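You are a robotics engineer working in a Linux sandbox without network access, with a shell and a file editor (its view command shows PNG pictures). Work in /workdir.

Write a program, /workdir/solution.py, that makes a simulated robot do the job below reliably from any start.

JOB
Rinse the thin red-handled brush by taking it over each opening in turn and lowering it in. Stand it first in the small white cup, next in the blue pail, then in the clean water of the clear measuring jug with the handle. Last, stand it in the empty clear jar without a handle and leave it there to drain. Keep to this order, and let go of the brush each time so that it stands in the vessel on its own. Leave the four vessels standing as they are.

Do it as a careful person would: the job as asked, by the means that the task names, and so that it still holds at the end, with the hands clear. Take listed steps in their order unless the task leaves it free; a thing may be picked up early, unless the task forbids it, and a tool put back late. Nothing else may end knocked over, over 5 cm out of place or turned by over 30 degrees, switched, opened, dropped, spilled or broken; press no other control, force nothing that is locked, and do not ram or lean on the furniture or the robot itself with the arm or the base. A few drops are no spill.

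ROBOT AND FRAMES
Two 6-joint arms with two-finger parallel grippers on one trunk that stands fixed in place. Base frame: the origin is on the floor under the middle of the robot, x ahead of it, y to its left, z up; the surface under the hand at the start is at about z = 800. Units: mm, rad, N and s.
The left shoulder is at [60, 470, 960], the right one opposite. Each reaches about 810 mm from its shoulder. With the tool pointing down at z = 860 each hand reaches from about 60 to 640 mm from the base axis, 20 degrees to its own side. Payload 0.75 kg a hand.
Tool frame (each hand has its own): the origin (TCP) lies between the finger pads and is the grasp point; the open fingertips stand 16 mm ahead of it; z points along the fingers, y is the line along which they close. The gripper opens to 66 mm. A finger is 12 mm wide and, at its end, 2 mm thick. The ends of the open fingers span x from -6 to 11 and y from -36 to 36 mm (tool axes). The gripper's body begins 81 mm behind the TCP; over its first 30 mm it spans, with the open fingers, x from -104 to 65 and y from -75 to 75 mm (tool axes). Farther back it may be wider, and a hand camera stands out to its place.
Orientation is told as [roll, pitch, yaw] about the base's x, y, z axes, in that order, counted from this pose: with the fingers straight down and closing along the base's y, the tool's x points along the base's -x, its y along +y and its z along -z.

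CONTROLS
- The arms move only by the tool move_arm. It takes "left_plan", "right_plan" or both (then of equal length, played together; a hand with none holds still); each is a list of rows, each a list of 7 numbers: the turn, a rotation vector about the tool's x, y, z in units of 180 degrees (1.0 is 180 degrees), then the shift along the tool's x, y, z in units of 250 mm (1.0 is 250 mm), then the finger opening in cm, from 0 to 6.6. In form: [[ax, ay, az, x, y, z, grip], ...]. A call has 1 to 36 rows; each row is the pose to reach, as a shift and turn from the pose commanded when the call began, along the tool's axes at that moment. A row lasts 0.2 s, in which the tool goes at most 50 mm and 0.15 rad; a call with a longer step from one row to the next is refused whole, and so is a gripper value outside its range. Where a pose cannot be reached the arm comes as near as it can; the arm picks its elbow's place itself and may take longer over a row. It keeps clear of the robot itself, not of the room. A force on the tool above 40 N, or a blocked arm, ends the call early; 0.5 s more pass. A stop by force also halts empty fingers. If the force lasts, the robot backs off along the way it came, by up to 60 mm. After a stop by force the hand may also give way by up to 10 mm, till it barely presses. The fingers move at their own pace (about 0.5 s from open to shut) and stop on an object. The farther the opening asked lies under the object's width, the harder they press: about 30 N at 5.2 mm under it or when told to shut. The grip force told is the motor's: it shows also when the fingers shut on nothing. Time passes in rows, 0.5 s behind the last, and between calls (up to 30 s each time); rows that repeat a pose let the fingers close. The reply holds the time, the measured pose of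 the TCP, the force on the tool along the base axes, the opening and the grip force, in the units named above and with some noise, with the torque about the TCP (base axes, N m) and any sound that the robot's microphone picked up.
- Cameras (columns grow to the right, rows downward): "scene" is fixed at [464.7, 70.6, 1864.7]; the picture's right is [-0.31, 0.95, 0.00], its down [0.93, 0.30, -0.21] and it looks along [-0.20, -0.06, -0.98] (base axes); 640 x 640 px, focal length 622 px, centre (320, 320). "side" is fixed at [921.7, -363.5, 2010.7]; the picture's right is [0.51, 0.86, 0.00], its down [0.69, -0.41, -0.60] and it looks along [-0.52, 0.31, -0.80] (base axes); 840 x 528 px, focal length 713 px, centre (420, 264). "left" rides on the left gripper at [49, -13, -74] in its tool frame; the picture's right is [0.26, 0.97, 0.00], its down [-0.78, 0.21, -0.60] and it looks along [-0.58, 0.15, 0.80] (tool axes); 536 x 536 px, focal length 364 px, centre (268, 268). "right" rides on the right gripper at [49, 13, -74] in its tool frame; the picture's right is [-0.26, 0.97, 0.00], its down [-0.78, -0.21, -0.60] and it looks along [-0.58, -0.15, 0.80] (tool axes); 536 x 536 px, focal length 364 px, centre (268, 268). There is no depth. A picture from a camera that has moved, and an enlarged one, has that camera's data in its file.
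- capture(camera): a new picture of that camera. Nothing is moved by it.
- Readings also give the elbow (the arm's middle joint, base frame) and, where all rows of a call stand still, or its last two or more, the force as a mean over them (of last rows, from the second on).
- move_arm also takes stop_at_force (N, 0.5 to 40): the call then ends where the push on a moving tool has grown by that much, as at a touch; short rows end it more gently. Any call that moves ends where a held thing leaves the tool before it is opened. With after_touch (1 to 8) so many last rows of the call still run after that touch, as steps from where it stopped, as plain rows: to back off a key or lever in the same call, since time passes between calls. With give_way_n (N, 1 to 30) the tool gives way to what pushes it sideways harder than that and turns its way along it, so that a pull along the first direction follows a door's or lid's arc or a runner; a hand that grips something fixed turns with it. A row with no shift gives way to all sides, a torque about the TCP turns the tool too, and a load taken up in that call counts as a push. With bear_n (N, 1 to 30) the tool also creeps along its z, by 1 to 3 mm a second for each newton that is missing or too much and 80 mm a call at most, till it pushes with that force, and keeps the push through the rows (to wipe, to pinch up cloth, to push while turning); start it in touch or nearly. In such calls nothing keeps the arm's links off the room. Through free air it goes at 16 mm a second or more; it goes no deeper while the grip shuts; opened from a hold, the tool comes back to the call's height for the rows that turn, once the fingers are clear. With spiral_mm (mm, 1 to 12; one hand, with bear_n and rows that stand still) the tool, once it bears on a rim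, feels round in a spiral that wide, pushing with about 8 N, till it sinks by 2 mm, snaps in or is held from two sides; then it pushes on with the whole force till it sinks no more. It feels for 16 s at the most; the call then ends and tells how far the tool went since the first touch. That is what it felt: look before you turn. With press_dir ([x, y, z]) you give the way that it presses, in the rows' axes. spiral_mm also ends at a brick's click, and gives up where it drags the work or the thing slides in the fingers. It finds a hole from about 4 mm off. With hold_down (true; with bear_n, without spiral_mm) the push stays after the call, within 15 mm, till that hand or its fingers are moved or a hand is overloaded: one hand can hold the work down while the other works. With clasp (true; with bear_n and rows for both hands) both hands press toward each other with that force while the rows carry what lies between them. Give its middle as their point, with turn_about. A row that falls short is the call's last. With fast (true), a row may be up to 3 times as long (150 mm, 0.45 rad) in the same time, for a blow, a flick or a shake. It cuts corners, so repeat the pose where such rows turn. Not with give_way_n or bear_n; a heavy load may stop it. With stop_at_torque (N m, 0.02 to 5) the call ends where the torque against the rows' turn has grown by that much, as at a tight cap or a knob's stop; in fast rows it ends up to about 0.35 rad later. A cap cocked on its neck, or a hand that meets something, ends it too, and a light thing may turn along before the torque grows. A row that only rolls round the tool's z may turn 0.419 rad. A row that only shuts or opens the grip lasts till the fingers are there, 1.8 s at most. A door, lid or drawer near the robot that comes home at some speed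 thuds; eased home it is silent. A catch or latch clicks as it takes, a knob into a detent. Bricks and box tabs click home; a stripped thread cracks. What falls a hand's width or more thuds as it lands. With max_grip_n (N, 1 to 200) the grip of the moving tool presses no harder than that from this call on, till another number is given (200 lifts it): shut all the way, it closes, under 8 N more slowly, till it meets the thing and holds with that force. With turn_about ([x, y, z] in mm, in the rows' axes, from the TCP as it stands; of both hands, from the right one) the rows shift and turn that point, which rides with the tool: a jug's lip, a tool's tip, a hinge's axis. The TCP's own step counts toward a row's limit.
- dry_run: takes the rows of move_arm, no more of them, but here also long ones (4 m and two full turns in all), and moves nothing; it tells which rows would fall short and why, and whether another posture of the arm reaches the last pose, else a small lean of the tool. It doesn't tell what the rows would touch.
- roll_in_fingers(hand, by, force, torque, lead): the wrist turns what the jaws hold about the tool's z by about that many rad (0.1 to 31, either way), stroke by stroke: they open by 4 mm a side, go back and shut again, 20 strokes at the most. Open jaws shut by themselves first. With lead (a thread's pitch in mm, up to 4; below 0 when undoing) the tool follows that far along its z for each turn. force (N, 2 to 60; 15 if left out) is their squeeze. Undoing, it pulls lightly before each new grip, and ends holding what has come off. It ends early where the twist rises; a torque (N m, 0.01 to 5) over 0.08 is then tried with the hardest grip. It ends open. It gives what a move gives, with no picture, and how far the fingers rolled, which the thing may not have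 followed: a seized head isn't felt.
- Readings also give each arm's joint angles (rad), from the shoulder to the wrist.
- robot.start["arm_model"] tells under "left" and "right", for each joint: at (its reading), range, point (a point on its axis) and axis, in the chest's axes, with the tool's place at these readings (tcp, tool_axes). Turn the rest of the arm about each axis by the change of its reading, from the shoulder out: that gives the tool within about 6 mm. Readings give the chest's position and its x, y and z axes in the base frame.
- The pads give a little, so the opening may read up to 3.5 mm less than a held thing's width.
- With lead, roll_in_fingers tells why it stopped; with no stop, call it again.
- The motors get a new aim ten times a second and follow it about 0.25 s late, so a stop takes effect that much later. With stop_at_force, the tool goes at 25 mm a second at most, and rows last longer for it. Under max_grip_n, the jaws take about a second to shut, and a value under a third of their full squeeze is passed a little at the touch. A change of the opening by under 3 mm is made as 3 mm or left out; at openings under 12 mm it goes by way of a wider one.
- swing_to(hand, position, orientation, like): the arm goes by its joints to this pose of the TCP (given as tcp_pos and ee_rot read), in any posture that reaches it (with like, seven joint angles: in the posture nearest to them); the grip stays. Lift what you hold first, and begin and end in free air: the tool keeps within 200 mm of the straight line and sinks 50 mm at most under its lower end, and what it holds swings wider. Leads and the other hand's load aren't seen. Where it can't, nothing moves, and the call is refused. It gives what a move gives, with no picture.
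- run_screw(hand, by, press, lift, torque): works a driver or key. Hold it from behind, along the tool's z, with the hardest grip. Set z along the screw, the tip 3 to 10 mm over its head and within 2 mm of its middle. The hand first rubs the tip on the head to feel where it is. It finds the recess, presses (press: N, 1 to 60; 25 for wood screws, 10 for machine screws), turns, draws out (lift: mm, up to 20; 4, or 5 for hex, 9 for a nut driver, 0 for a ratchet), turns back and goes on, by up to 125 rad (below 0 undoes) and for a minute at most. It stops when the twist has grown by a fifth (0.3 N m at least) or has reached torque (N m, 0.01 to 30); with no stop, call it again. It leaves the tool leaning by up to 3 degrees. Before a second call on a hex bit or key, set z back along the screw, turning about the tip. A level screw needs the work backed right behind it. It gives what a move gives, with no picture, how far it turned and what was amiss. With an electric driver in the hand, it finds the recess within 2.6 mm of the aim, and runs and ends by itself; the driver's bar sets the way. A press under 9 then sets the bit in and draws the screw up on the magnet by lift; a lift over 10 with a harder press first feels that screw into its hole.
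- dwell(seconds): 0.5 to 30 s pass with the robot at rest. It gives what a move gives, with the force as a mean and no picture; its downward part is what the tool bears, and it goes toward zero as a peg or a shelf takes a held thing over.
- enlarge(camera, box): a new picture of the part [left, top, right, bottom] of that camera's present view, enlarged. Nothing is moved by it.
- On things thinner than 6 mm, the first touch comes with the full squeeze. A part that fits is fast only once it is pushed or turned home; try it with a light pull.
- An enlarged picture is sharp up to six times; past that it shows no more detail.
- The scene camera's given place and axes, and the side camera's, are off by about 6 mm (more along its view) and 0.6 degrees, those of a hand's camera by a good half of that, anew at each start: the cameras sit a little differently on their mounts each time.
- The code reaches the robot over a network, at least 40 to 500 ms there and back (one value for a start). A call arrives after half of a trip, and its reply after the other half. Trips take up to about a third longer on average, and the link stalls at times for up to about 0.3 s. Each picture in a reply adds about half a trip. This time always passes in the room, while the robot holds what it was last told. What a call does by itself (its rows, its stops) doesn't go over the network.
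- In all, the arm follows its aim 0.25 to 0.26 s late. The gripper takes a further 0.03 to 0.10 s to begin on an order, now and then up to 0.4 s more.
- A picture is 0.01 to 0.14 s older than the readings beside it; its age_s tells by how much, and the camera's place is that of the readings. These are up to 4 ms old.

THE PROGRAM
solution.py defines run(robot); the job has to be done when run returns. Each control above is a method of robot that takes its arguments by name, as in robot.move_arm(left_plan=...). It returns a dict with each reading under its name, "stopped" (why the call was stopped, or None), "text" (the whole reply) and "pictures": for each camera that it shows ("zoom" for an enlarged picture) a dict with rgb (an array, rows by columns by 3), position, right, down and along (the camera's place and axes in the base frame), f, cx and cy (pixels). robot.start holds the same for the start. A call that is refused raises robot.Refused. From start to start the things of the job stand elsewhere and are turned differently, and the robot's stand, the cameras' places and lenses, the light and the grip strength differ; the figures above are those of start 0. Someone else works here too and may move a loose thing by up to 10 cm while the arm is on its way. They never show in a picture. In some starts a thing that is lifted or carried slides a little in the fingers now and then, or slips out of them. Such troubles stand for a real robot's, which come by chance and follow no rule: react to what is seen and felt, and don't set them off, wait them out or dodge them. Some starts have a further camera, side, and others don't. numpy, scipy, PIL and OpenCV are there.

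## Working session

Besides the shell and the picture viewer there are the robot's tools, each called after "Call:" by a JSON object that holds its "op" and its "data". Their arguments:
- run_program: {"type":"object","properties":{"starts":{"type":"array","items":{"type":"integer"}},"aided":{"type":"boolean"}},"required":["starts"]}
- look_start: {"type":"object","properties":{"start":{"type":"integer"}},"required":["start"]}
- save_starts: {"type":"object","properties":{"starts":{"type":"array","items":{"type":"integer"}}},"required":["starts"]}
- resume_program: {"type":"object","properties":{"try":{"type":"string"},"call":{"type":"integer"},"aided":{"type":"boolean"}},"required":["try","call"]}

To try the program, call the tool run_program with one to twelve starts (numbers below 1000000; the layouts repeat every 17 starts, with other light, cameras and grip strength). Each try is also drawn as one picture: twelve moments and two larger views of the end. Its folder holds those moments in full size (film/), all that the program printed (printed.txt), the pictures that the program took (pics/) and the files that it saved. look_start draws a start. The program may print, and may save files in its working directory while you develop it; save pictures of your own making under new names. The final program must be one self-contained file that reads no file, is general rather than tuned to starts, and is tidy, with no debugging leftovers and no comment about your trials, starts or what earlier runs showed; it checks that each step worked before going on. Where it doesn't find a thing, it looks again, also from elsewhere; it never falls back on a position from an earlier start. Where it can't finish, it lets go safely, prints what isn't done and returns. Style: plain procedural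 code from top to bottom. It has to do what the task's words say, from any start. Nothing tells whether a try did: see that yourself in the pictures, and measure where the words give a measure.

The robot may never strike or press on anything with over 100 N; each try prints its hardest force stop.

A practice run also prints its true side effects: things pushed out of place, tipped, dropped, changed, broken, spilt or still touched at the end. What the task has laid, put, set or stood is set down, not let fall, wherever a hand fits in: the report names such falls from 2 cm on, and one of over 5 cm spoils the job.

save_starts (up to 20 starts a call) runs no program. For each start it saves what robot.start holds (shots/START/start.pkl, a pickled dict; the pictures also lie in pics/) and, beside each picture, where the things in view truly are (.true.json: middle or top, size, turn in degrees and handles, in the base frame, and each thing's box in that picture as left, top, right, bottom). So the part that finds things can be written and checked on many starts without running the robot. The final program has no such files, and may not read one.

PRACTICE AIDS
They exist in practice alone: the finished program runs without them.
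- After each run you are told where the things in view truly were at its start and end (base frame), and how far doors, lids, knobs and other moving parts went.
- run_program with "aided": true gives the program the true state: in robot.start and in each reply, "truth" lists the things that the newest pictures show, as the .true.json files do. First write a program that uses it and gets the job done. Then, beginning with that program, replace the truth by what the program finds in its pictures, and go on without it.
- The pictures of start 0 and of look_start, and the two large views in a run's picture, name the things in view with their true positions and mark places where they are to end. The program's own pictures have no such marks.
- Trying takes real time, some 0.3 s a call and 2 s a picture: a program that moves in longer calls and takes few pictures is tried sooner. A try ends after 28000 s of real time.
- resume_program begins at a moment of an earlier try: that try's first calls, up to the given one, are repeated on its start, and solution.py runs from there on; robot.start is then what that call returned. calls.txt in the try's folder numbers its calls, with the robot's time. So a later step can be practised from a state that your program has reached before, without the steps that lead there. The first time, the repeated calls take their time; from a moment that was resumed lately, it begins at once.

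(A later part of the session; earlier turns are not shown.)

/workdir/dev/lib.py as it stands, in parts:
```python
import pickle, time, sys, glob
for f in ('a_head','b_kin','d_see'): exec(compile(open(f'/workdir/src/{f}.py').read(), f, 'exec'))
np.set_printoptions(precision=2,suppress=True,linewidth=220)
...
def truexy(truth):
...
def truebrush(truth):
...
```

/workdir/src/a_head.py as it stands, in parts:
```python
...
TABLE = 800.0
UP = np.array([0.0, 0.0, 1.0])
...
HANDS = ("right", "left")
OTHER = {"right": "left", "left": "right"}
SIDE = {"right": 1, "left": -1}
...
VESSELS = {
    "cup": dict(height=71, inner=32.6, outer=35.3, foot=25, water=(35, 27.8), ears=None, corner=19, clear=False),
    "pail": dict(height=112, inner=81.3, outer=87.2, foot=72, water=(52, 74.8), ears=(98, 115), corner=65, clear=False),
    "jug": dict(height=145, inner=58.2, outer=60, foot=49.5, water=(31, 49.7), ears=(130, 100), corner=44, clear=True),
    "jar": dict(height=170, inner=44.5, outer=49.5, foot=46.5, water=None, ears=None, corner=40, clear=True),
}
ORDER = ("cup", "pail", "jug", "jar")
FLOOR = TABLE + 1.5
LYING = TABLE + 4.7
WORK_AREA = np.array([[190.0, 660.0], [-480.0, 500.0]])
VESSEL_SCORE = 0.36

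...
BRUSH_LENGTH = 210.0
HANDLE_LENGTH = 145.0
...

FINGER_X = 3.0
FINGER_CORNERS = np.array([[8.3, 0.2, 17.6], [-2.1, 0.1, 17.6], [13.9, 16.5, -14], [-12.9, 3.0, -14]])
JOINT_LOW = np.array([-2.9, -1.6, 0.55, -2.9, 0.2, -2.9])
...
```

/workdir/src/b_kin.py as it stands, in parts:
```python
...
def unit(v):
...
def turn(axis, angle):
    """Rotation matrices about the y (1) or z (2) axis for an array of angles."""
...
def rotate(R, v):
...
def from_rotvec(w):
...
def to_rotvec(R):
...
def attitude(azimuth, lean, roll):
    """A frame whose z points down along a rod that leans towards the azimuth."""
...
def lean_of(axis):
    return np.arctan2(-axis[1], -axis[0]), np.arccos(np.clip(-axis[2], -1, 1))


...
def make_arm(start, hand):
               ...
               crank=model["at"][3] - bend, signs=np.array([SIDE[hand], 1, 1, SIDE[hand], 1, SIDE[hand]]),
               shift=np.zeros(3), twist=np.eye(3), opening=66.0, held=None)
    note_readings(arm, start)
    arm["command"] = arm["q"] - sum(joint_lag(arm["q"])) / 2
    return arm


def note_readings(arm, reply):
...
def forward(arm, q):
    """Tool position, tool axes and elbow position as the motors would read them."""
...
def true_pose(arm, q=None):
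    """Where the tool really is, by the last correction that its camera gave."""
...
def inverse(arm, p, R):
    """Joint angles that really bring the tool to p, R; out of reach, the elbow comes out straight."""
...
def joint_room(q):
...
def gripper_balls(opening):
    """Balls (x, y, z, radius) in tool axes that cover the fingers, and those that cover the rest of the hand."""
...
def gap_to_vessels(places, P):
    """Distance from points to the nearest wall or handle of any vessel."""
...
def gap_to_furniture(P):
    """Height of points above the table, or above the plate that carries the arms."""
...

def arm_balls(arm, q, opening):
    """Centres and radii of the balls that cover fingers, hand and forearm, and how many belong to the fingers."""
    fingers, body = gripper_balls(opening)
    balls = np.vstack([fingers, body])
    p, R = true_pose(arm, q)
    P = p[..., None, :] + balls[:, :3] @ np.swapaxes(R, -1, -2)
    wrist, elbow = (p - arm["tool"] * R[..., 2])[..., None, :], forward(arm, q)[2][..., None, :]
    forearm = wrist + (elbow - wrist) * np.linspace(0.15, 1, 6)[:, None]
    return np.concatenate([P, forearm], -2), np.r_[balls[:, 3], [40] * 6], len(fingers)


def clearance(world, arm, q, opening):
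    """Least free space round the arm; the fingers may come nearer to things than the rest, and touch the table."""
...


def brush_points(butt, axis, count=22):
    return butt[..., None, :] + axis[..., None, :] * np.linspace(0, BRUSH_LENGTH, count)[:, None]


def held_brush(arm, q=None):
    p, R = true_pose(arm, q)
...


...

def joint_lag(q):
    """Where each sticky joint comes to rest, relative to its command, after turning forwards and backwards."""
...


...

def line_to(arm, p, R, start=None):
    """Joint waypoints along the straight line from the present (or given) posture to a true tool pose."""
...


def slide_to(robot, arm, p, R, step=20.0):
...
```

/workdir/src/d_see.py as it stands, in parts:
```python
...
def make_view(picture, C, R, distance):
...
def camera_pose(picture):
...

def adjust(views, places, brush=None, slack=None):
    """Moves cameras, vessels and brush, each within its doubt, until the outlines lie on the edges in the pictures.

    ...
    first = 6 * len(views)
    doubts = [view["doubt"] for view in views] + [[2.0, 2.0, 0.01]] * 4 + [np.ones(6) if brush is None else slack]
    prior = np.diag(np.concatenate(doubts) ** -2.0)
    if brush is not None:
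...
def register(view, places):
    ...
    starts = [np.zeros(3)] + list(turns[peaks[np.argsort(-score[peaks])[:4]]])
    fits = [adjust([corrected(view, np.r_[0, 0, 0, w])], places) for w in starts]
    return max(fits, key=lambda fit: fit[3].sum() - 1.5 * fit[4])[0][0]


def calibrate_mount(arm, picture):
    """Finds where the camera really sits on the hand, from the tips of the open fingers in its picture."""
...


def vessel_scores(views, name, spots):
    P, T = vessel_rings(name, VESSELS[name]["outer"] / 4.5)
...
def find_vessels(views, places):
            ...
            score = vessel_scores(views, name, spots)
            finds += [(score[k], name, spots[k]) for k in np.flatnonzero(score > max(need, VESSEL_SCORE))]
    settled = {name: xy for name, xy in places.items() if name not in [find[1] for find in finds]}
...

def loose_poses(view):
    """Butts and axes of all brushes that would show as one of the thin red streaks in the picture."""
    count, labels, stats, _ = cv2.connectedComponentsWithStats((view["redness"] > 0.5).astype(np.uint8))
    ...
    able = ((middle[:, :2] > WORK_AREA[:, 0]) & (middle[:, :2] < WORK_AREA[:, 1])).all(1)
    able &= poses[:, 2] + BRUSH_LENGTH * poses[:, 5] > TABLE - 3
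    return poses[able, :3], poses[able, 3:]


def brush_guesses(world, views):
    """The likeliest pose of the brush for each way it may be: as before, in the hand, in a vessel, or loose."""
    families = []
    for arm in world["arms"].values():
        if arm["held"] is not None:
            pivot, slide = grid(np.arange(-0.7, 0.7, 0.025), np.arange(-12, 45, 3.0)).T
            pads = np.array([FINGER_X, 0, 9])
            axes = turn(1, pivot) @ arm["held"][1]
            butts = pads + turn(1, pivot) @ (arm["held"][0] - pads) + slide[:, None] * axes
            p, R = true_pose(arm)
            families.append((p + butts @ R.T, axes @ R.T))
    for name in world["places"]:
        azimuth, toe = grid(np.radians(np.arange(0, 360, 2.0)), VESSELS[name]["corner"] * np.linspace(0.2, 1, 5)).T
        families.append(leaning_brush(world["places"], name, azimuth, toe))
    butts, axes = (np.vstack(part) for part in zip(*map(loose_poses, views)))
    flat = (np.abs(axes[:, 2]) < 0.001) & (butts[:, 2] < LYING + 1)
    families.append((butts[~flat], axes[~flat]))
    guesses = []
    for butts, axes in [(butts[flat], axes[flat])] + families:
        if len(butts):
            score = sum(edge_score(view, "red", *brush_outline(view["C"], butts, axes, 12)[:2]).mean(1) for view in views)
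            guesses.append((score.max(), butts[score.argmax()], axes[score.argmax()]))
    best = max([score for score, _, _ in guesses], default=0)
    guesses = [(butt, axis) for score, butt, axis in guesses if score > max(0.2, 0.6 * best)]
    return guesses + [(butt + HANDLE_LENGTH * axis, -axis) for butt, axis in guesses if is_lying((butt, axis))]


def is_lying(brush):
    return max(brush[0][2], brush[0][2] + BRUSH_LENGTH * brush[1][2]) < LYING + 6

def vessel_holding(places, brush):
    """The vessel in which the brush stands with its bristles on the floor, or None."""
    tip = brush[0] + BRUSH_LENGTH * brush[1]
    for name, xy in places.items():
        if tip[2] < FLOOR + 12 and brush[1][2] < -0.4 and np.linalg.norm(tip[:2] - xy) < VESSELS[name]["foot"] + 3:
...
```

View /workdir/dev/t.png

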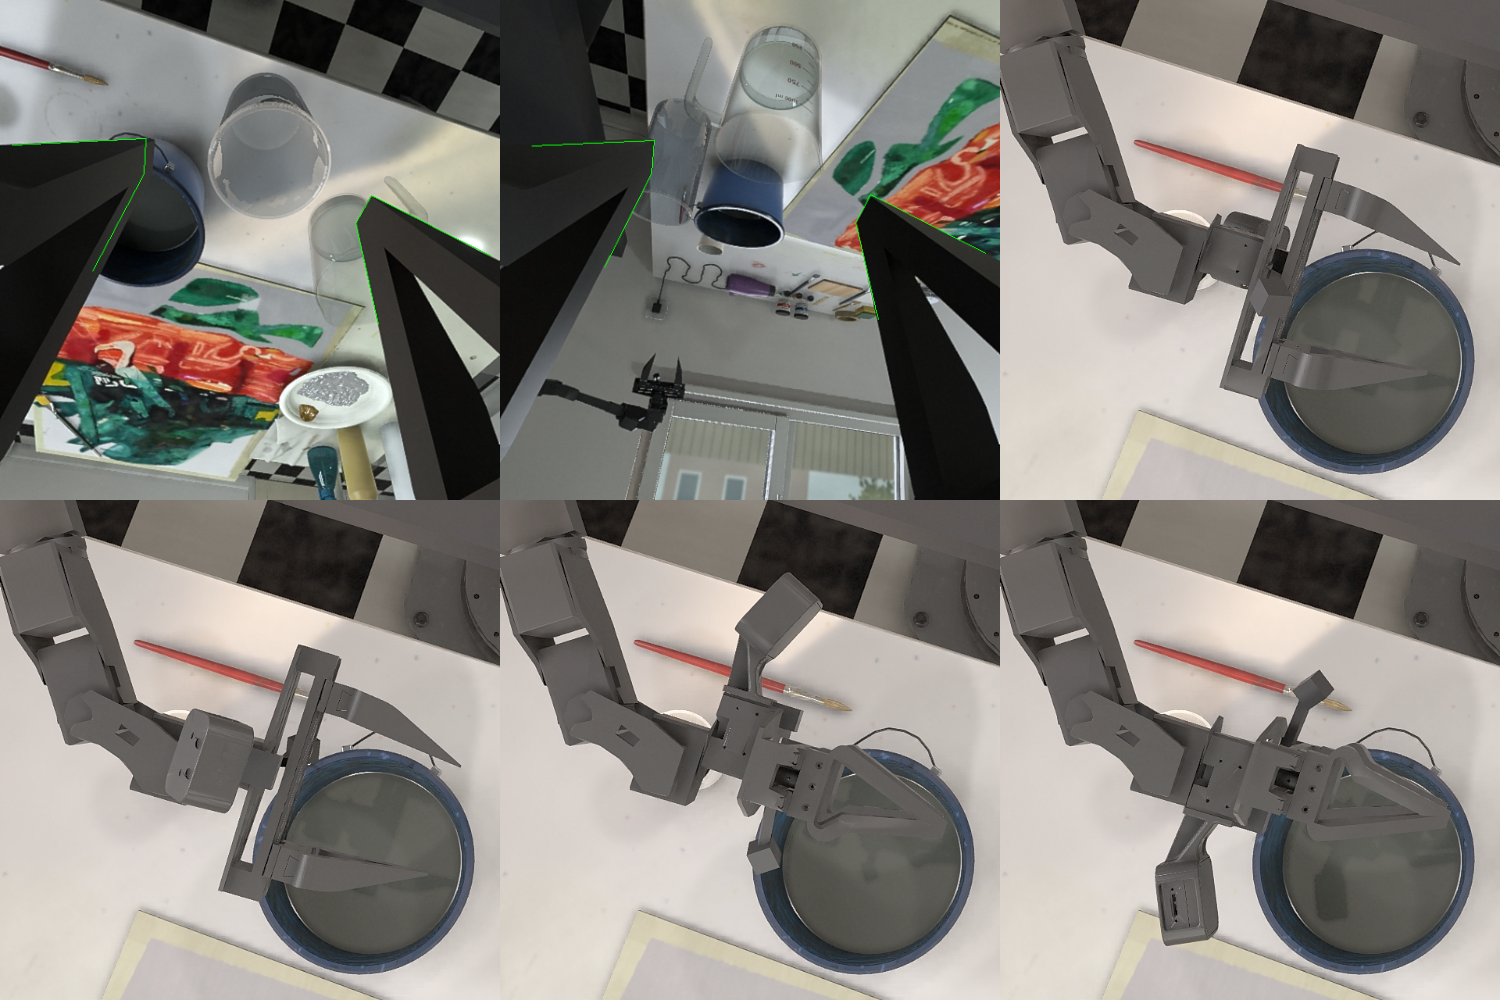

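```bash
cd /workdir; python - <<'E'
s=open('src/b_kin.py').read()
s=s.replace('''               shift=np.zeros(3), twist=np.eye(3), opening=66.0, held=None)
''','''               shift=np.zeros(3), twist=np.eye(3), bias=np.zeros((2, 6)), opening=WIDE, held=None, mount=None, seen_at=None)
''')
s=s.replace('''    arm["command"] = arm["q"] - sum(joint_lag(arm["q"])) / 2
    return arm''','''    arm["command"] = arm["q"] - joint_lag(arm, arm["q"]).mean(0)
    return arm''')
a=s.index('def clearance'); b=s.index('def brush_points')
s=s[:a]+s[b:]
a=s.index('def arm_balls'); b=s.index('def brush_points')
s=s[:a]+'''def arm_balls(arm, q, opening):
    """Centres and radii of the balls that cover fingers, hand and forearm, and which belong to the fingers."""
    fingers, body = gripper_balls(opening)
    balls = np.vstack([fingers, body])
    p, R = true_pose(arm, q)
    P = p[..., None, :] + balls[:, :3] @ np.swapaxes(R, -1, -2)
    wrist, elbow = (p - arm["tool"] * R[..., 2])[..., None, :], forward(arm, q)[2][..., None, :]
    forearm = wrist + (elbow - wrist) * np.linspace(0.15, 1, 6)[:, None]
    return np.concatenate([P, forearm], -2), np.r_[balls[:, 3], [40] * 6], np.arange(len(balls) + 6) < len(fingers)


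'''+s[b:]
a=s.index('def joint_lag'); b=s.index('def line_to')
s=s[:a]+'''def joint_lag(arm, q):
    """Where each sticky joint comes to rest, relative to its command, after turning forwards and backwards."""
    return arm["bias"] + [[-0.003, 0.002, -0.001, -0.003, -0.003, -0.005],
                          [0.003, 0.027 + 0.018 * max(q[1], -0.2), 0.014, 0.005, 0.004, 0.003]]


def move_rows(robot, arm, rows):
    """Returns whether the arm got through all the rows."""
    reply = robot.move_arm(**{arm["name"] + "_plan": rows})
    note_readings(arm, reply)
    if reply["stopped"]:
        arm["command"] = arm["q"] - joint_lag(arm, arm["q"]).mean(0)
    return not reply["stopped"]


def follow(robot, arm, waypoints, step, free=True):
    """Leads the joints through the waypoints, ahead of their lag, and learns that lag from a move in free air."""
    q, way, commands = arm["q"], np.zeros(6), [arm["command"]]
    for goal in waypoints:
        turning = np.abs(goal - q) > 0.0012
        way, q = np.where(turning, np.sign(goal - q), way), np.where(turning, goal, q)
        command = np.where(turning, q - np.where(way > 0, *joint_lag(arm, q)), commands[-1])
        p, R, _ = forward(arm, np.linspace(commands[-1], command, 17))
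        length = np.linalg.norm(np.diff(p, axis=0), axis=1).max() * 16
        angle = np.linalg.norm(to_rotvec(np.swapaxes(R[:-1], 1, 2) @ R[1:]), axis=1).max() * 16
        commands += list(np.linspace(commands[-1], command, int(max(length / step, angle / min(0.13, step / 200))) + 2)[1:])
    commands[-1:] = [commands[-1] + share * (commands[-2] - commands[-1]) for share in (0.35, 0.08, 0, 0)]
    for first in range(0, len(commands) - 1, 22):
        p, R, _ = forward(arm, np.array(commands[first:first + 23]))
        rows = np.c_[to_rotvec(R[0].T @ R[1:]) / np.pi, (p[1:] - p[0]) @ R[0] / 250, [arm["opening"] / 10] * len(p[1:])]
        if not move_rows(robot, arm, rows.tolist()):
            return False
    arm["command"] = commands[-1]
    if free:
        arm["bias"] += 0.8 * np.clip(arm["q"] - q, -0.015, 0.015) * [way > 0, way < 0]
    return True


'''+s[b:]
a=s.index('def line_to')
s=s[:a]+'''def slide_to(robot, arm, p, R, step=12.0, free=True):
    """Moves the tool along a straight line to a true pose."""
    p0, R0 = true_pose(arm)
    w = to_rotvec(R0.T @ R)
    t = np.linspace(0, 1, int(max(np.linalg.norm(p - p0) / 18, np.linalg.norm(w) / 0.09)) + 2)[1:, None]
    return follow(robot, arm, inverse(arm, p0 + (p - p0) * t, R0 @ from_rotvec(w * t)), step, free)


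def settle_at(robot, arm, p, R):
    """Slides to a true pose, and goes on correcting while the readings show the tool short of it."""
    for _ in range(3):
        if not slide_to(robot, arm, p, R):
            return False
        if np.linalg.norm(true_pose(arm)[0] - p) < 1.5:
            break
    return True


def back_off(robot, arm):
    p, R = true_pose(arm)
    return slide_to(robot, arm, p - STANDOFF * R[:, 2], R, 18.0)


def set_fingers(robot, arm, opening):
    arm["opening"] = opening
    return move_rows(robot, arm, [[0, 0, 0, 0, 0, 0, opening / 10]])


def route_margin(world, arm, route):
    """How much more free space than needed there is along a route; less is needed near its ends."""
    q = np.vstack([np.linspace(a, b, 25) for a, b in zip(route, route[1:])])
    P, radii, _ = arm_balls(arm, q, arm["opening"])
    gap = (np.minimum(gap_to_vessels(world["places"], P), gap_to_furniture(P)) - radii).min(-1)
    if arm["held"] is not None:
        B = brush_points(*held_brush(arm, q))
        gap = np.minimum(gap, np.minimum(gap_to_vessels(world["places"], B), gap_to_furniture(B)).min(-1) - 4)
    elif world["brush"] is not None:
        B = brush_points(*world["brush"], 12)
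        gap = np.minimum(gap, (np.linalg.norm(P[:, :, None] - B, axis=-1).min(-1) - radii).min(-1))
    other = world["arms"][OTHER[arm["name"]]]
    Q, other_radii, _ = arm_balls(other, other["q"], other["opening"])
    gap = np.minimum(gap, (np.linalg.norm(P[:, :, None] - Q, axis=-1) - other_radii - radii[:, None]).min((1, 2)) - 30)
    ramp = 3 * np.arange(len(q)) - 2
    return (gap - np.minimum(np.minimum(gap[0] + ramp, gap[-1] + ramp[::-1]), 40)).min()


def travel(robot, world, arm, goal):
    """Goes to a posture by the lowest route that keeps clear of everything."""
    routes = [[arm["q"], goal]]
    for lift in (0.06, 0.12, 0.2, 0.3, 0.45, 0.6):
        raised = np.array([0, -lift, 0, 0, 0, 0])
        routes.append([arm["q"], (arm["q"] + goal) / 2 + raised, goal])
        routes.append([arm["q"], arm["q"] + raised, goal + raised, goal])
    margins = []
    for route in routes:
        margins.append(route_margin(world, arm, route))
        if margins[-1] >= 0:
            break
    return follow(robot, arm, routes[int(np.argmax(margins))][1:], 35.0)
'''
s=s.replace('''def held_brush(arm''','''def tip_of(brush):
    return brush[0] + BRUSH_LENGTH * brush[1]


def held_brush(arm''')
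s=s.replace("return np.arctan2(-axis[1], -axis[0]), np.arccos(np.clip(-axis[2], -1, 1))","return np.arctan2(-axis[..., 1], -axis[..., 0]), np.arccos(np.clip(-axis[..., 2], -1, 1))")
open('src/b_kin.py','w').write(s)

s=open('src/a_head.py').read()
s=s.replace("FINGER_X = 3.0\n","WIDE, AJAR = 66.0, 30.0\nSTANDOFF = 65.0\nHOVER = 38.0\nFINGER_X = 3.0\n")
open('src/a_head.py','w').write(s)

s=open('src/d_see.py').read()
a=s.index('def calibrate_mount'); b=s.index('def vessel_scores')
s=s[:a]+'''def calibrate_mount(start, hand, picture):
    """Finds where the camera really sits on the hand, from the tips of the open fingers in two of its pictures."""
    arm, pictures = make_arm(start, hand), (start["pictures"][hand], picture)
    C, R = camera_pose(pictures[0])
    C, R = arm["R"].T @ (C - arm["p"]), arm["R"].T @ R
    t = np.linspace(0.12, 0.88, 12)[:, None]
    corners = FINGER_CORNERS + [0, arm["width"] / 2, 0]
    lines = [(corners[i] * [1, side, 1], corners[j] * [1, side, 1]) for side in (-1, 1) for i, j in ((0, 1), (0, 2), (1, 3))]
    P, T = np.vstack([a + t * (b - a) for a, b in lines]), np.vstack([0 * t + b - a for a, b in lines])
    for span, distance in ((9.0, 200), (1.6, 500)):
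        offsets = grid(*[np.linspace(-span, span, 17)] * 3)
        score = sum(edge_score(make_view(shot, C + offsets[:, None], R, distance), "any", P, T).mean(1) for shot in pictures)
        weight = np.exp((score - score.max()) * 40 - (offsets ** 2).sum(1) / 50)
        C = C + weight @ offsets / weight.sum()
    return C, R


'''+s[b:]
s=s.replace('''def adjust(views, places, brush=None, slack=None):''','''def adjust(views, places, play, brush=None):''')
s=s.replace('''    doubts = [view["doubt"] for view in views] + [[2.0, 2.0, 0.01]] * 4 + [np.ones(6) if brush is None else slack]
''','''    heights = [5, 5]
    if brush is not None and is_lying(brush):
        heights = [0.6, 0.6]
    elif brush is not None and vessel_holding(places, brush):
        heights = [4, 3]
    doubts = [view["doubt"] for view in views] + [[play, play, 0.01]] * 4 + [[5, 5, z] for z in heights]
''')
s=s.replace("np.r_[0, 0, 0, w])], places)","np.r_[0, 0, 0, w])], places, 1.0)")
s=s.replace("score > max(need, VESSEL_SCORE))]","score > max(need, 0.26 + 0.1 * len(views)))]")
a=s.index('def loose_poses'); b=s.index('def brush_guesses')
t=s[a:b]
t=t.replace('def loose_poses(view):','def loose_poses(view, places):').replace('''    able &= poses[:, 2] + BRUSH_LENGTH * poses[:, 5] > TABLE - 3
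    return poses[able, :3], poses[able, 3:]''','''    B = brush_points(poses[:, :3], poses[:, 3:])
    flat = np.ptp(B[..., 2], axis=1) < 0.1
    propped = (B[:, -1, 2] > TABLE - 3) & (B[..., 2].max(1) > TABLE + 30) & (gap_to_vessels(places, B).min(1) < 10)
    return poses[able & flat & (poses[:, 2] < LYING + 1)], poses[able & propped]''')
t=t.replace('"""Butts and axes of all brushes that would show as one of the thin red streaks in the picture."""','"""Butts and axes of the lying brushes, and of the propped ones, that would show as a thin red streak in the picture."""')
s=s[:a]+t+s[b:]
a=s.index('def brush_guesses'); b=s.index('def is_lying')
s=s[:a]+'''def brush_guesses(world, views):
    """The likeliest pose of the brush for each way it may be: in the hand, in a vessel, lying or propped."""
    families = [np.split(np.vstack(part), 2, axis=1) for part in zip(*(loose_poses(view, world["places"]) for view in views))]
    for name in world["places"]:
        azimuth, toe = grid(np.radians(np.arange(0, 360, 2.0)), VESSELS[name]["corner"] * np.linspace(0.2, 1, 5)).T
        families.append(leaning_brush(world["places"], name, azimuth, toe))
    for arm in world["arms"].values():
        if arm["held"] is not None:
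            pivot, slide = grid(np.arange(-0.8, 0.8, 0.025), np.arange(-21, 46, 3.0)).T
            pads = np.array([FINGER_X, 0, 10])
            axes = turn(1, pivot) @ arm["held"][1]
            butts = pads + turn(1, pivot) @ (arm["held"][0] - pads) + slide[:, None] * axes
            p, R = true_pose(arm)
            families = [(p + butts @ R.T, axes @ R.T)]
    guesses = []
    for butts, axes in families:
        if len(butts):
            score = sum(edge_score(view, "red", *brush_outline(view["C"], butts, axes, 12)[:2]).mean(1) for view in views)
            guesses.append((score.max(), butts[score.argmax()], axes[score.argmax()]))
    best = max([score for score, _, _ in guesses], default=0)
    guesses = [(butt, axis) for score, butt, axis in guesses if score > max(0.2, 0.6 * best)]
    return guesses + [(butt + HANDLE_LENGTH * axis, -axis) for butt, axis in guesses if is_lying((butt, axis))]


'''+s[b:]
s=s.replace("return max(brush[0][2], brush[0][2] + BRUSH_LENGTH * brush[1][2]) < LYING + 6","return max(brush[0][2], tip_of(brush)[2]) < LYING + 8")
s=s.replace("    tip = brush[0] + BRUSH_LENGTH * brush[1]\n","    tip = tip_of(brush)\n")
s+='''

def take_view(robot, camera, C, R, doubt, focus):
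    """A view from a camera believed to be at C, enlarged round the points in focus where that shows more."""
    lens = robot.start["pictures"][camera]
    size = np.array(lens["rgb"].shape[1::-1])
    d = (np.array(focus or [[430, 0, TABLE + 60]]) - C) @ R
    distance = np.linalg.norm(d.mean(0))
    pixels = d[:, :2] / np.maximum(d[:, 2:], 1) * lens["f"] + [lens["cx"], lens["cy"]]
    half = np.ptp(pixels, axis=0).max() / 2 + 150 * lens["f"] / distance
    if focus and half < 0.43 * size.min():
        middle = np.clip((pixels.min(0) + pixels.max(0)) / 2, half, size - half)
        picture = robot.enlarge(camera=camera, box=[int(v) for v in (*middle - half, *middle + half)])["pictures"]["zoom"]
    else:
        picture = robot.capture(camera=camera)["pictures"][camera]
    return dict(make_view(picture, C, R, distance), doubt=np.repeat(doubt, 3))


def look(robot, world, focus=None):
    """Brings vessels, brush and hands up to date from all three cameras. Returns whether all is much as expected."""
    first = not world["places"]
    reply = robot.dwell(seconds=0.5)
    views = [take_view(robot, "scene", *world["scene"], (7.0, 0.01) if first else (0.7, 0.0007), focus)]
    expected = world["brush"]
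    for arm in world["arms"].values():
        note_readings(arm, reply)
        p, R = true_pose(arm)
        change = 2 if arm["seen_at"] is None else min(1, np.abs(arm["q"] - arm["seen_at"]).max() / 0.8)
        doubt = (0.8 + 3.5 * change, 0.003 + 0.028 * change)
        views.append(take_view(robot, arm["name"], p + R @ arm["mount"][0], R @ arm["mount"][1], doubt, focus))
        if arm["held"] is not None:
            expected = held_brush(arm)
    before = world["places"]
    steady = [view is views[0] or view["doubt"][3] < 0.006 for view in views]
    world["places"] = places = find_vessels([view for view, still in zip(views, steady) if still], before)
    if not places:
        return False
    views = [view if still else register(view, places) for view, still in zip(views, steady)]
    play = 10.0 if first else 2.0
    fits = [adjust(views, places, play, guess) for guess in [expected] * (expected is not None) + brush_guesses(world, views)]
    fits = [fit for fit in fits if fit[3][:, 4].sum() > BRUSH_SUPPORT] or [adjust(views, places, play)]
    views, places, brush, support, _ = max(fits, key=lambda fit: fit[3][:, 4].sum() + 3 * (fit is fits[0]))
    world.update(places=places, brush=brush, scene=(views[0]["C"], views[0]["R"]))
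    for arm, view in zip(world["arms"].values(), views[1:]):
        R = view["R"] @ arm["mount"][1].T
        p = view["C"] - R @ arm["mount"][0]
        arm.update(shift=p - arm["p"], twist=R @ arm["R"].T, seen_at=arm["q"])
        if arm["held"] is not None and brush is not None:
            arm["held"] = (brush[0] - p) @ R, brush[1] @ R
    world["support"] = dict(zip(ORDER, support.sum(0)))
    if brush is None or expected is None or len(before) < len(places):
        return False
    shifts = [brush[0] - expected[0], tip_of(brush) - tip_of(expected)] + [places[name] - before[name] for name in places]
    return max(map(np.linalg.norm, shifts)) < 15
'''
open('src/d_see.py','w').write(s)
E
sed -i 's/VESSEL_SCORE = 0.36/BRUSH_SUPPORT = 30/' src/a_head.py
cat > src/c_plan.py <<'E'


# ---------------------------------------------------------------- planning

def pinch_hold(station, angle, depth):
    """Butt and axis, in tool axes, of a brush pinched at a station along it, at an angle to the fingers."""
    axis = np.array([np.sin(np.radians(angle)), 0, np.cos(np.radians(angle))])
    return np.array([FINGER_X, 0, depth]) - station * axis, axis


def tool_for(hold, tip, axis, roll):
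    """Tool pose that gives the held brush this tip and axis; roll turns the hand round the brush."""
    x = unit(np.cross([0, 1, 0], hold[1]))
    R = attitude(*lean_of(axis), roll) @ np.array([x, np.cross(hold[1], x), hold[1]])
    return tip - rotate(R, tip_of(hold)), R


def above(world, name):
    return np.r_[world["places"][name], TABLE + VESSELS[name]["height"] + HOVER]


def lifted_tip(world, brush, source):
    """Where the bristles go when the brush is taken up: over the vessel's middle, or up from the table."""
    return above(world, source) if source else tip_of(brush) + 110 * UP - 30 * brush[1]


def posture_cost(world, arm, hold, brush, roll, raised):
    """Cost of each way to stand by the brush, hold it and have it raised: high where space or joint range is short."""
    p, R = tool_for(hold, tip_of(brush), brush[1], roll)
    q = inverse(arm, np.stack([p, p - STANDOFF * R[..., 2], p + raised - tip_of(brush)]), R)
    room = joint_room(q).min(0)
    able = (room > 0.04) & (np.ptp(q, axis=0).max(-1) < 1.2)
    q, room, R = q[:, able], room[able], R[able]
    P, radii, fingers = arm_balls(arm, q, AJAR)
    gap = gap_to_vessels(world["places"], P) - radii
    gap = np.where(fingers, 3 * gap, np.minimum(gap, gap_to_furniture(P) - radii)).min((0, 2))
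    cost = np.full(able.shape, np.inf)
    cost[able] = (np.where(gap > 3, np.maximum(0, 30 - gap) / 9, np.inf) ** 2 + (np.maximum(0, 0.3 - room) / 0.12) ** 2
                  + (np.maximum(0, 0.95 - q[..., 2].min(0)) / 0.3) ** 2 + (np.maximum(0, 0.6 - q[..., 4].min(0)) / 0.25) ** 2
                  + 0.3 * q[0, :, 3] ** 2 + 2 * (1 + R[:, 2, 2]) ** 2 + 2 * R[:, 2, 1] ** 2)
    return cost


def stance(world, name, azimuth, gap):
    """The brush as it is let go: bristles near the corner of the floor, shaft a gap short of the rim."""
    return leaning_brush(world["places"], name, azimuth, VESSELS[name]["corner"] - 5, gap)


def placing_costs(world, arm, hold, name):
    """Cost of each of the stances in which the held brush may be stood in a vessel."""
    azimuth, gap, roll = STANCES.T
    brush = stance(world, name, azimuth, gap)
    resting = leaning_brush(world["places"], name, azimuth, VESSELS[name]["corner"])
    sinking = BRUSH_LENGTH / 2 * (resting[1][:, 2] - brush[1][:, 2])
    others = {other: xy for other, xy in world["places"].items() if other != name}
    crowding = np.maximum(0, 45 - gap_to_vessels(others, brush_points(*brush, 6)).min(-1))
    return posture_cost(world, arm, hold, brush, roll, above(world, name)) + (sinking / 8) ** 2 + (crowding / 10) ** 2


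def pick_options(world, brush, source, target, lying=False):
    """For each hand and hold, the cost, by pose of the brush and roll, of bringing the brush to the target."""
    options = []
    brush = brush[0][..., None, :], brush[1][..., None, :]
    for arm in world["arms"].values():
        for station, angle in grid(*(LYING_PINCHES if lying else STANDING_PINCHES)):
            hold = pinch_hold(station, angle, 14 if lying else 9)
            cost = posture_cost(world, arm, hold, brush, ROLLS, lifted_tip(world, brush, source))
            if lying:
                cost[..., np.abs(np.sin(ROLLS)) > 0.01] = np.inf
            if np.isfinite(cost).any():
                short = (max(0, 50 - station) / 22) ** 2 + 0.004 * abs(station - (90 if lying else 50))
                options.append((cost + short + placing_costs(world, arm, hold, target).min(), arm, hold))
    return [option for option in options if np.isfinite(option[0]).any()]


def plan_pick(world, target):
    """The best hand, hold and roll for taking the brush to the target, or None."""
    brush = world["brush"]
    options = pick_options(world, brush, vessel_holding(world["places"], brush), target, is_lying(brush))
    if not options:
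        return None
    cost, arm, hold = min(options, key=lambda option: option[0].min())
    return arm, hold, ROLLS[cost.argmin()]


def onward_costs(world, name):
    """Cost, for each of the stances in a vessel, of taking the brush on from there to the next vessel."""
    if name == ORDER[-1]:
        return 0
    brush = leaning_brush(world["places"], name, ROLLS, VESSELS[name]["corner"])
    cost = np.full(len(ROLLS), 30.0)
    for option in pick_options(world, brush, name, ORDER[ORDER.index(name) + 1]):
        cost = np.minimum(cost, option[0].min(1))
    return np.interp(STANCES[:, 0], ROLLS, (2 * cost + np.roll(cost, 1) + np.roll(cost, -1)) / 4)


def plan_stance(world, arm, name, onward):
    """Azimuth, gap and roll of the best stance for the brush as it is held, or None."""
    azimuth, gap, roll = STANCES.T
    q = inverse(arm, *tool_for(arm["held"], above(world, name), stance(world, name, azimuth, gap)[1], roll))
    cost = placing_costs(world, arm, arm["held"], name) + onward + 0.4 * np.abs(q - arm["q"]).sum(1)
    return STANCES[cost.argmin()] if np.isfinite(cost.min()) else None
E
cat >> src/a_head.py <<'E'

# Choices for the planner. A pinch is a station along the brush and the angle between brush and fingers;
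# a stance is the azimuth of the lean, the gap left to the rim and the roll of the hand round the brush.
LYING_PINCHES = ([20, 55, 90], [-65, -55, 55, 65])
STANDING_PINCHES = ([14, 20, 35, 55], [-60, -40, -20, 20, 40, 60])
ROLLS = np.radians(np.arange(0, 360, 15))
STANCES = np.array([(azimuth, gap, roll) for azimuth in ROLLS for gap in (6, 16, 28) for roll in ROLLS])
E
cat > src/e_job.py <<'E'


# ---------------------------------------------------------------- the job

def park(robot, world, arm, y=500.0, x=400.0):
    """Puts an empty hand aside, with its camera looking along the row of vessels."""
    set_fingers(robot, arm, WIDE)
    side = -SIDE[arm["name"]]
    goal = inverse(arm, np.array([x, side * y, TABLE + 360]), attitude(side * np.pi / 2, 0.55, 0))
    if np.abs(goal - arm["q"]).max() > 0.15:
        travel(robot, world, arm, goal)


def survey(robot, world):
    """Finds the vessels and the brush with the hands out of the way, from other spots too if need be."""
    for y, x in ((500, 400), (500, 400), (380, 300), (330, 520), (600, 450)):
        for arm in world["arms"].values():
            park(robot, world, arm, y, x)
            if arm["mount"] is None:
                picture = robot.capture(camera=arm["name"])["pictures"][arm["name"]]
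                arm["mount"] = calibrate_mount(robot.start, arm["name"], picture)
        look(robot, world)
        if world["brush"] is not None and len(world["places"]) == len(ORDER):
            return True
    return False


def points_of(world, name):
    """The points that a close look has to take in: the ends of the brush and the named vessel."""
    held = [held_brush(arm) for arm in world["arms"].values() if arm["held"] is not None]
    brush = held[0] if held else world["brush"]
    return [brush[0], tip_of(brush)] + ([np.r_[world["places"][name], TABLE + 50]] if name else [])


def is_holding(arm):
    return 2.5 < arm["width"] < 13


def pick(robot, world, arm, hold, roll):
    """Takes the brush up. Returns whether it is in the fingers."""
    source, lying = vessel_holding(world["places"], world["brush"]), is_lying(world["brush"])
    set_fingers(robot, arm, AJAR)
    p, R = tool_for(hold, tip_of(world["brush"]), world["brush"][1], roll)
    if not travel(robot, world, arm, inverse(arm, p - STANDOFF * R[:, 2], R)):
        return False
    if not look(robot, world, points_of(world, source)):
        return False
    p, R = tool_for(hold, tip_of(world["brush"]), world["brush"][1], roll)
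    there = settle_at(robot, arm, p - 18 * R[:, 2], R) and look(robot, world, points_of(world, source))
    if there:
        p, R = tool_for(hold, tip_of(world["brush"]), world["brush"][1], roll)
        there = settle_at(robot, arm, p + 4 * UP * lying, R)
    if there and lying:
        there = slide_to(robot, arm, p - 2 * UP, R, free=False)
    if there and not set_fingers(robot, arm, 0):
        slide_to(robot, arm, true_pose(arm)[0] + UP, R, free=False)
    if there and is_holding(arm):
        arm["held"] = hold
        if slide_to(robot, arm, p + 20 * UP, R):
            slide_to(robot, arm, p + lifted_tip(world, world["brush"], source) - tip_of(world["brush"]), R, 16.0)
        return True
    set_fingers(robot, arm, AJAR)
    back_off(robot, arm)
    return False


def bring_over(robot, world, arm, name):
    """Carries the brush over the vessel's opening until the cameras agree. Returns the stance to take, or None."""
    onward = onward_costs(world, name)
    for _ in range(5):
        choice = plan_stance(world, arm, name, onward)
        if choice is None or not is_holding(arm):
            return None
        azimuth, gap, roll = choice
        pose = tool_for(arm["held"], above(world, name), stance(world, name, azimuth, gap)[1], roll)
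        arrived = travel(robot, world, arm, inverse(arm, *pose))
        if is_holding(arm) and look(robot, world, points_of(world, name)) and arrived:
            return choice
    return None


def lower(robot, world, arm, name, azimuth, gap, roll):
    """Lowers the brush from over the opening until its bristles are on the floor. Returns whether they are."""
    for height in (VESSELS[name]["height"] + HOVER, 25, 0, 0, 0):
        brush = stance(world, name, azimuth, gap)
        way = above(world, name) - tip_of(brush)
        p, R = tool_for(arm["held"], tip_of(brush) + way * min(1, height / way[2]), brush[1], roll)
        if not slide_to(robot, arm, p, R, free=height > 0) or not is_holding(arm):
            return False
        if height <= 25:
            if not look(robot, world, points_of(world, name)) or not is_holding(arm):
                return False
            if vessel_holding(world["places"], world["brush"]) == name and tip_of(world["brush"])[2] < FLOOR + 5:
                return True
    return False


def stand(robot, world, arm, name):
    """Stands the held brush in a vessel and lets go. Returns whether it is then seen standing there on its own."""
    for _ in range(3):
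        choice = bring_over(robot, world, arm, name)
        if choice is None:
            break
        if lower(robot, world, arm, name, *choice):
            let_go(robot, arm)
            robot.dwell(seconds=2)
            look(robot, world, points_of(world, name))
            return world["brush"] is not None and vessel_holding(world["places"], world["brush"]) == name
        if is_holding(arm):
            p, R = true_pose(arm)
            slide_to(robot, arm, p + UP * max(0, above(world, name)[2] - tip_of(held_brush(arm))[2]), R)
    if is_holding(arm):
        lay_down(robot, world, arm)
    let_go(robot, arm)
    return False


def let_go(robot, arm):
    arm["held"] = None
    set_fingers(robot, arm, AJAR)
    back_off(robot, arm)


def lay_down(robot, world, arm):
    pass


def transfer(robot, world, target):
    """Takes the brush from where it is and stands it in the target. Returns None if no hand can do that."""
    plan = plan_pick(world, target)
    if plan is None:
        return None
    arm = plan[0]
    nearest = max(SIDE[arm["name"]] * y for y in (world["places"][target][1], world["brush"][0][1]))
    park(robot, world, world["arms"][OTHER[arm["name"]]], np.clip(nearest + 480, 300, 550))
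    return look(robot, world) and pick(robot, world, *plan) and stand(robot, world, arm, target)


def run(robot):
    world = dict(places={}, brush=None, scene=camera_pose(robot.start["pictures"]["scene"]),
                 arms={hand: make_arm(robot.start, hand) for hand in HANDS})
    done, worked = 0, False
    for _ in range(14):
        if done == len(ORDER) or not (worked or survey(robot, world)):
            break
        worked = transfer(robot, world, ORDER[done])
        if worked is None:
            break
        done += worked
    for arm in world["arms"].values():
        park(robot, world, arm)
    if done < len(ORDER):
        print("Not done: the brush has not been stood in the", ", ".join(ORDER[done:]))
    else:
        print("Done: the brush stands in the jar.")
E
cat > dev/foot.py <<'E'


# ======== dev footer
import pickle, time, traceback
np.set_printoptions(precision=1, suppress=True, linewidth=220)
_NM={'mixing cup':'cup','water pail':'pail','measuring jug':'jug','clear water jar':'jar'}
_S=dict(truth={}, clock=0, n=0, calls=0, pics=[], reply=None, fits=[])
_out=open('log.txt','w')
def _p(*a):
    print('%3d %5.1f'%(_S['calls'],_S['clock']),*a,file=_out,flush=True)
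def _truexy():
    o={}
    for t in _S['truth'].values():
        if t['name'] in _NM:
            c=np.array(t['centre'][:2]); a=np.radians(t['yaw'])
            if _NM[t['name']]=='jug':
                d=np.array(t['handles'][0][:2])-c; c=c-15*d/np.linalg.norm(d)
            if _NM[t['name']]=='pail': c=c+2*np.array([np.sin(a),-np.cos(a)])
            o[_NM[t['name']]]=c
    return o
def _truebrush():
    t=_S['truth'].get('red round brush')
    if t:
        a=np.radians(t['yaw']); c=np.array(t['centre']); h=t['foot_top_z'][1]-t['foot_top_z'][0]
        tl=np.arcsin(np.clip((h-1)/210,0,1)) if h>22 else 0.
        ax=np.array([np.cos(a)*np.cos(tl),np.sin(a)*np.cos(tl),-np.sin(tl)])
        return c-105*ax, ax
class _Spy:
    def __init__(s,r): s.r=r; s.start=r.start; s.Refused=r.Refused
    def __getattr__(s,k):
        def f(**kw):
            rep=getattr(s.r,k)(**kw); _S['calls']+=1
            _S['clock']=rep.get('clock',_S['clock'])
            for t in rep.get('truth') or []: _S['truth'][t['name']]=t
            if rep.get('stopped'): _p('STOPPED',k,rep['stopped'],'|',rep['text'][:300].replace('\n',' '))
            if k in('capture','enlarge'): _S['pics']+=list(rep['pictures'].values())
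            else: _S['reply']=rep
            return rep
        return f
_look,_adjust=look,adjust
def adjust(views,*a):
    r=_adjust(views,*a)
    if len(views)>1: _S['fits'].append(r)
    return r
def look(robot,world,focus=None):
    _S.update(pics=[],fits=[],truth={}); t0=time.process_time(); import copy; w0=copy.deepcopy(world)
    ok=_look(robot,world,focus); _S['n']+=1
    pickle.dump(dict(world=w0,focus=focus,reply={k:v for k,v in _S['reply'].items() if k!='pictures'},truth=_S['truth'],pics=[dict(p,rgb=cv2.imencode('.png',p['rgb'])[1]) for p in _S['pics']]),open('look%02d.pkl'%_S['n'],'wb'))
    fit=[f for f in _S['fits'] if f[1] is world['places']]
    if not fit: _p('LOOK',_S['n'],'nothing'); return ok
    views,places,brush,sup,strain=fit[0]
    msg='LOOK %d %s t%.1f sup %s brush %s others %s strain %d'%(_S['n'],ok,time.process_time()-t0,sup[:,:4].round().astype(int).tolist(),sup[:,4].round().astype(int).tolist(),[int(f[3][:,4].sum()) for f in _S['fits'] if f is not fit[0]],strain)
    for n in places:
        if n in w0['places'] and np.linalg.norm(places[n]-w0['places'][n])>2.5: msg+=' MOVED %s %s'%(n,places[n]-w0['places'][n])
    for (h,a),v in zip(world['arms'].items(),views[1:]):
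        if np.abs(a['q']-w0['arms'][h]['seen_at']).max()>.01 if w0['arms'][h]['seen_at'] is not None else 1: msg+='\n            %s fix %s'%(h,v['fix']*[1,1,1,57,57,57])
        if a['held'] is not None: msg+=' held %s %.0f tipshift %s w %.1f'%(a['held'][0],np.degrees(np.arctan2(a['held'][1][0],a['held'][1][2])),tip_of(a['held'])-tip_of(w0['arms'][h]['held']),a['width'])
    tb,tx=_truebrush(),_truexy()
    if brush is not None:
        msg+='\n            tip %s lean %.0f in %s'%(tip_of(brush),np.degrees(lean_of(brush[1])[1]),vessel_holding(places,brush))
        if tb is not None and tx:
            n=min(tx,key=lambda n:np.linalg.norm(tx[n]-tip_of(tb)[:2])); g=np.r_[places.get(n,tx[n])-tx[n],0]
            msg+=' ERR butt %s tip %s gauge %s truetip %s'%(brush[0]-tb[0]-g,tip_of(brush)-tip_of(tb)-g,g[:2],tip_of(tb)-np.r_[tx[n],800])
    _p(msg)
    tiles=[]
    for pic,v in zip(_S['pics'],views):
        im=np.ascontiguousarray(pic['rgb']).copy(); P,T,sh=outlines(v['C'],places,brush)
        for p,s in zip(project(v,P,T)[0],sh):
            if abs(p)<2000: cv2.circle(im,(int((p.real-.5)*16),int((p.imag-.5)*16)),14,(0,255,0) if s[4]>0 else (255,255,0),-1,cv2.LINE_AA,4)
        tiles.append(cv2.resize(im,(536,536),interpolation=cv2.INTER_AREA))
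    cv2.imwrite('look%02d.jpg'%_S['n'],np.hstack(tiles)[...,::-1])
    return ok
def _wrap(name,show):
    f=globals()[name]
    def g(*a,**k):
        t0=time.process_time(); r=f(*a,**k); m=show(r,*a,**k)
        if m: _p(name,m,'t%.1f'%(time.process_time()-t0) if time.process_time()-t0>1 else '')
        return r
    globals()[name]=g
_wrap('slide_to',lambda r,rb,arm,p,R,*a,**k:'%s err %s %.1f deg F %s'%(r,true_pose(arm)[0]-p,np.degrees(np.linalg.norm(to_rotvec(true_pose(arm)[1].T@R))),np.array(_S['reply'][arm['name']+'_ft_force']).round()))
_wrap('travel',lambda r,rb,w,arm,q:'%s %s q %s err %s margin %.0f'%(arm['name'],r,q,arm['p']-forward(arm,q)[0],_S['margin']))
_wrap('route_margin',lambda r,*a:_S.update(margin=r))
_wrap('set_fingers',lambda r,rb,arm,o:'%s %s %.1f F %s'%(arm['name'],r,arm['width'],np.array(_S['reply'][arm['name']+'_ft_force']).round()) if o==0 else '')
_wrap('plan_pick',lambda r,w,t:'%s: %s'%(t,r and '%s station %.0f angle %.0f roll %.0f'%(r[0]['name'],(np.array([3,0,9])-r[1][0])@r[1][1],np.degrees(np.arcsin(r[1][1][0])),np.degrees(r[2]))))
_wrap('plan_stance',lambda r,w,arm,n,o:'%s: %s'%(n,r if r is None else r*[57.3,1,57.3]))
_wrap('transfer',lambda r,rb,w,t:'=========== %s %s'%(t,r))
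_run=run
def run(robot):
    try: _run(_Spy(robot))
    except Exception: _p(traceback.format_exc()); raise
E
cat > mk.sh <<'E'
cd /workdir
cat src/a_head.py src/b_kin.py src/d_see.py src/c_plan.py src/e_job.py > dev/clean.py
if [ "$1" = clean ]; then cp dev/clean.py solution.py; else cat dev/clean.py dev/foot.py > solution.py; fi
python -m pyflakes dev/clean.py 2>/dev/null; wc -l solution.py
E
sh mk.sh
sed -i "s/('a_head','b_kin','d_see')/('a_head','b_kin','d_see','c_plan','e_job')/" dev/lib.py
cat > dev/t3.py <<'E'
exec(open('dev/lib.py').read())
for i in range(17):
    s=pickle.load(open(f'shots/{i}/start.pkl','rb'))
    tr={}
    import json
    for f in glob.glob(f'shots/{i}/pics/*.true.json'):
        j=json.load(open(f)); j=j if isinstance(j,list) else j.get('things',j)
        for t in j: tr[t['name']]=t
    tr=list(tr.values())
    world=dict(places=truexy(tr),brush=truebrush(tr),arms={h:make_arm(s,h) for h in HANDS})
    if len(world['places'])<4 or world['brush'] is None: print(i,'incomplete'); continue
    o=[]; t0=time.time()
    for n in ORDER:
        r=plan_pick(world,n)
        if r is None: o.append('NONE'); break
        arm,hold,roll=r; b=world['brush']; src=vessel_holding(world['places'],b)
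        c1=posture_cost(world,arm,hold,(b[0][None],b[1][None]),np.array([roll]),lifted_tip(world,b,src))[0]
        arm['q']=inverse(arm,*tool_for(hold,lifted_tip(world,b,src),b[1],roll)); arm['held']=hold
        ch=plan_stance(world,arm,n,onward_costs(world,n))
        c2=placing_costs(world,arm,hold,n)[(STANCES==ch).all(1)][0]
        o.append('%s s%.0f a%.0f r%.0f c%.1f > az%.0f g%.0f r%.0f c%.1f'%(arm['name'][0],(np.array([3,0,9])-hold[0])@hold[1],np.degrees(np.arcsin(hold[1][0])),np.degrees(roll),c1,*(ch*[57.3,1,57.3]),c2))
        arm['held']=None; world['brush']=leaning_brush(world['places'],n,ch[0],VESSELS[n]['corner'])
    print(i,' | '.join(o),'%.0fs'%(time.time()-t0),flush=True)
E
python dev/t3.py
```

```text
1045 solution.py
0 r s53 a-65 r0 c0.2 > az330 g6 r15 c0.9 | r s55 a-40 r0 c0.0 > az195 g6 r0 c0.4 | l s14 a-60 r45 c4.7 > az225 g6 r30 c0.5 | l s20 a40 r225 c0.5 > az270 g28 r180 c0.7 11s
1 r s88 a-65 r0 c1.6 > az315 g6 r15 c0.9 | r s55 a-40 r0 c0.0 > az195 g28 r330 c2.0 | l s55 a60 r195 c1.0 > az240 g16 r180 c0.9 | l s20 a20 r240 c0.6 > az240 g28 r225 c0.7 12s
2 r s88 a-65 r0 c1.6 > az330 g6 r15 c0.9 | r s55 a-40 r0 c0.0 > az165 g16 r345 c0.7 | l s55 a40 r180 c2.8 > az195 g16 r195 c1.3 | l s20 a40 r225 c0.5 > az180 g28 r225 c0.8 11s
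3 r s88 a-65 r0 c3.1 > az300 g6 r15 c0.9 | r s55 a-40 r0 c0.0 > az165 g28 r315 c2.3 | l s55 a-40 r0 c3.9 > az225 g16 r0 c0.6 | l s20 a20 r240 c0.6 > az150 g28 r315 c0.8 10s
4 r s88 a65 r180 c0.2 > az300 g6 r210 c1.0 | r s55 a-40 r15 c0.1 > az150 g28 r315 c2.3 | l s14 a-60 r45 c4.8 > az225 g6 r15 c0.3 | l s20 a20 r240 c0.6 > az180 g28 r270 c0.8 10s
5 r s88 a-65 r0 c0.2 > az300 g6 r30 c1.1 | r s55 a-40 r0 c0.0 > az165 g28 r315 c2.3 | l s55 a-40 r0 c3.9 > az255 g16 r0 c0.6 | l s20 a40 r225 c0.6 > az240 g28 r225 c0.7 11s
6 r s88 a65 r180 c0.1 > az270 g6 r210 c1.0 | r s55 a-20 r15 c0.1 > az195 g16 r0 c1.3 | l s14 a-60 r45 c4.7 > az225 g6 r45 c0.7 | l s20 a-40 r45 c0.5 > az270 g28 r15 c0.9 8s
7 r s53 a65 r180 c0.2 > az315 g6 r210 c1.0 | r s55 a-40 r0 c0.0 > az165 g28 r315 c2.3 | l s55 a-40 r0 c3.8 > az240 g16 r0 c0.5 | l s20 a20 r240 c0.6 > az180 g28 r285 c0.8 10s
8 r s17 a-55 r0 c1.0 > az315 g6 r30 c0.8 | r s55 a-40 r0 c0.0 > az165 g28 r315 c2.3 | l s55 a-40 r0 c3.9 > az255 g16 r0 c0.6 | l s20 a60 r210 c0.5 > az285 g16 r180 c0.7 10s
9 r s17 a-55 r0 c0.5 > az300 g6 r30 c0.8 | r s55 a-20 r0 c0.0 > az195 g28 r330 c2.6 | l s55 a60 r195 c1.4 > az240 g16 r180 c1.0 | l s20 a40 r225 c0.5 > az210 g28 r240 c0.9 10s
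10 r s17 a-55 r0 c0.3 > az315 g6 r15 c0.7 | r s55 a-40 r0 c0.0 > az150 g16 r345 c0.9 | l s14 a-20 r0 c4.0 > az180 g6 r0 c0.2 | l s20 a20 r240 c0.5 > az105 g16 r0 c0.6 7s
11 r s88 a-65 r0 c1.6 > az300 g6 r30 c1.1 | r s55 a-40 r0 c0.0 > az195 g28 r330 c2.0 | l s55 a60 r195 c1.0 > az240 g16 r180 c1.0 | l s20 a20 r240 c0.6 > az240 g28 r225 c0.7 10s
12 r s17 a-55 r0 c0.9 > az285 g6 r45 c1.0 | r s55 a-20 r0 c0.0 > az195 g16 r0 c1.3 | l s14 a20 r315 c6.8 > az195 g6 r345 c0.8 | l s20 a20 r240 c0.5 > az105 g16 r0 c0.6 7s
13 r s88 a65 r180 c0.2 > az285 g6 r210 c1.0 | r s55 a-20 r0 c0.0 > az195 g28 r330 c2.6 | l s55 a60 r195 c1.4 > az255 g16 r180 c1.0 | l s20 a40 r225 c0.5 > az285 g28 r180 c0.7 8s
14 r s88 a-65 r0 c1.6 > az315 g6 r30 c1.1 | r s55 a-40 r15 c0.0 > az180 g16 r345 c0.8 | l s55 a60 r195 c1.1 > az240 g16 r180 c0.9 | l s20 a20 r240 c0.6 > az195 g28 r270 c0.8 7s
15 r s18 a65 r180 c0.2 > az300 g6 r210 c1.0 | r s55 a-40 r15 c0.0 > az180 g28 r330 c2.0 | l s14 a-60 r45 c4.8 > az210 g6 r45 c0.7 | l s20 a40 r225 c0.6 > az210 g28 r210 c0.8 7s
16 r s88 a-65 r0 c0.1 > az285 g6 r45 c1.3 | r s55 a-20 r30 c0.2 > az210 g28 r330 c3.2 | NONE 5s
```

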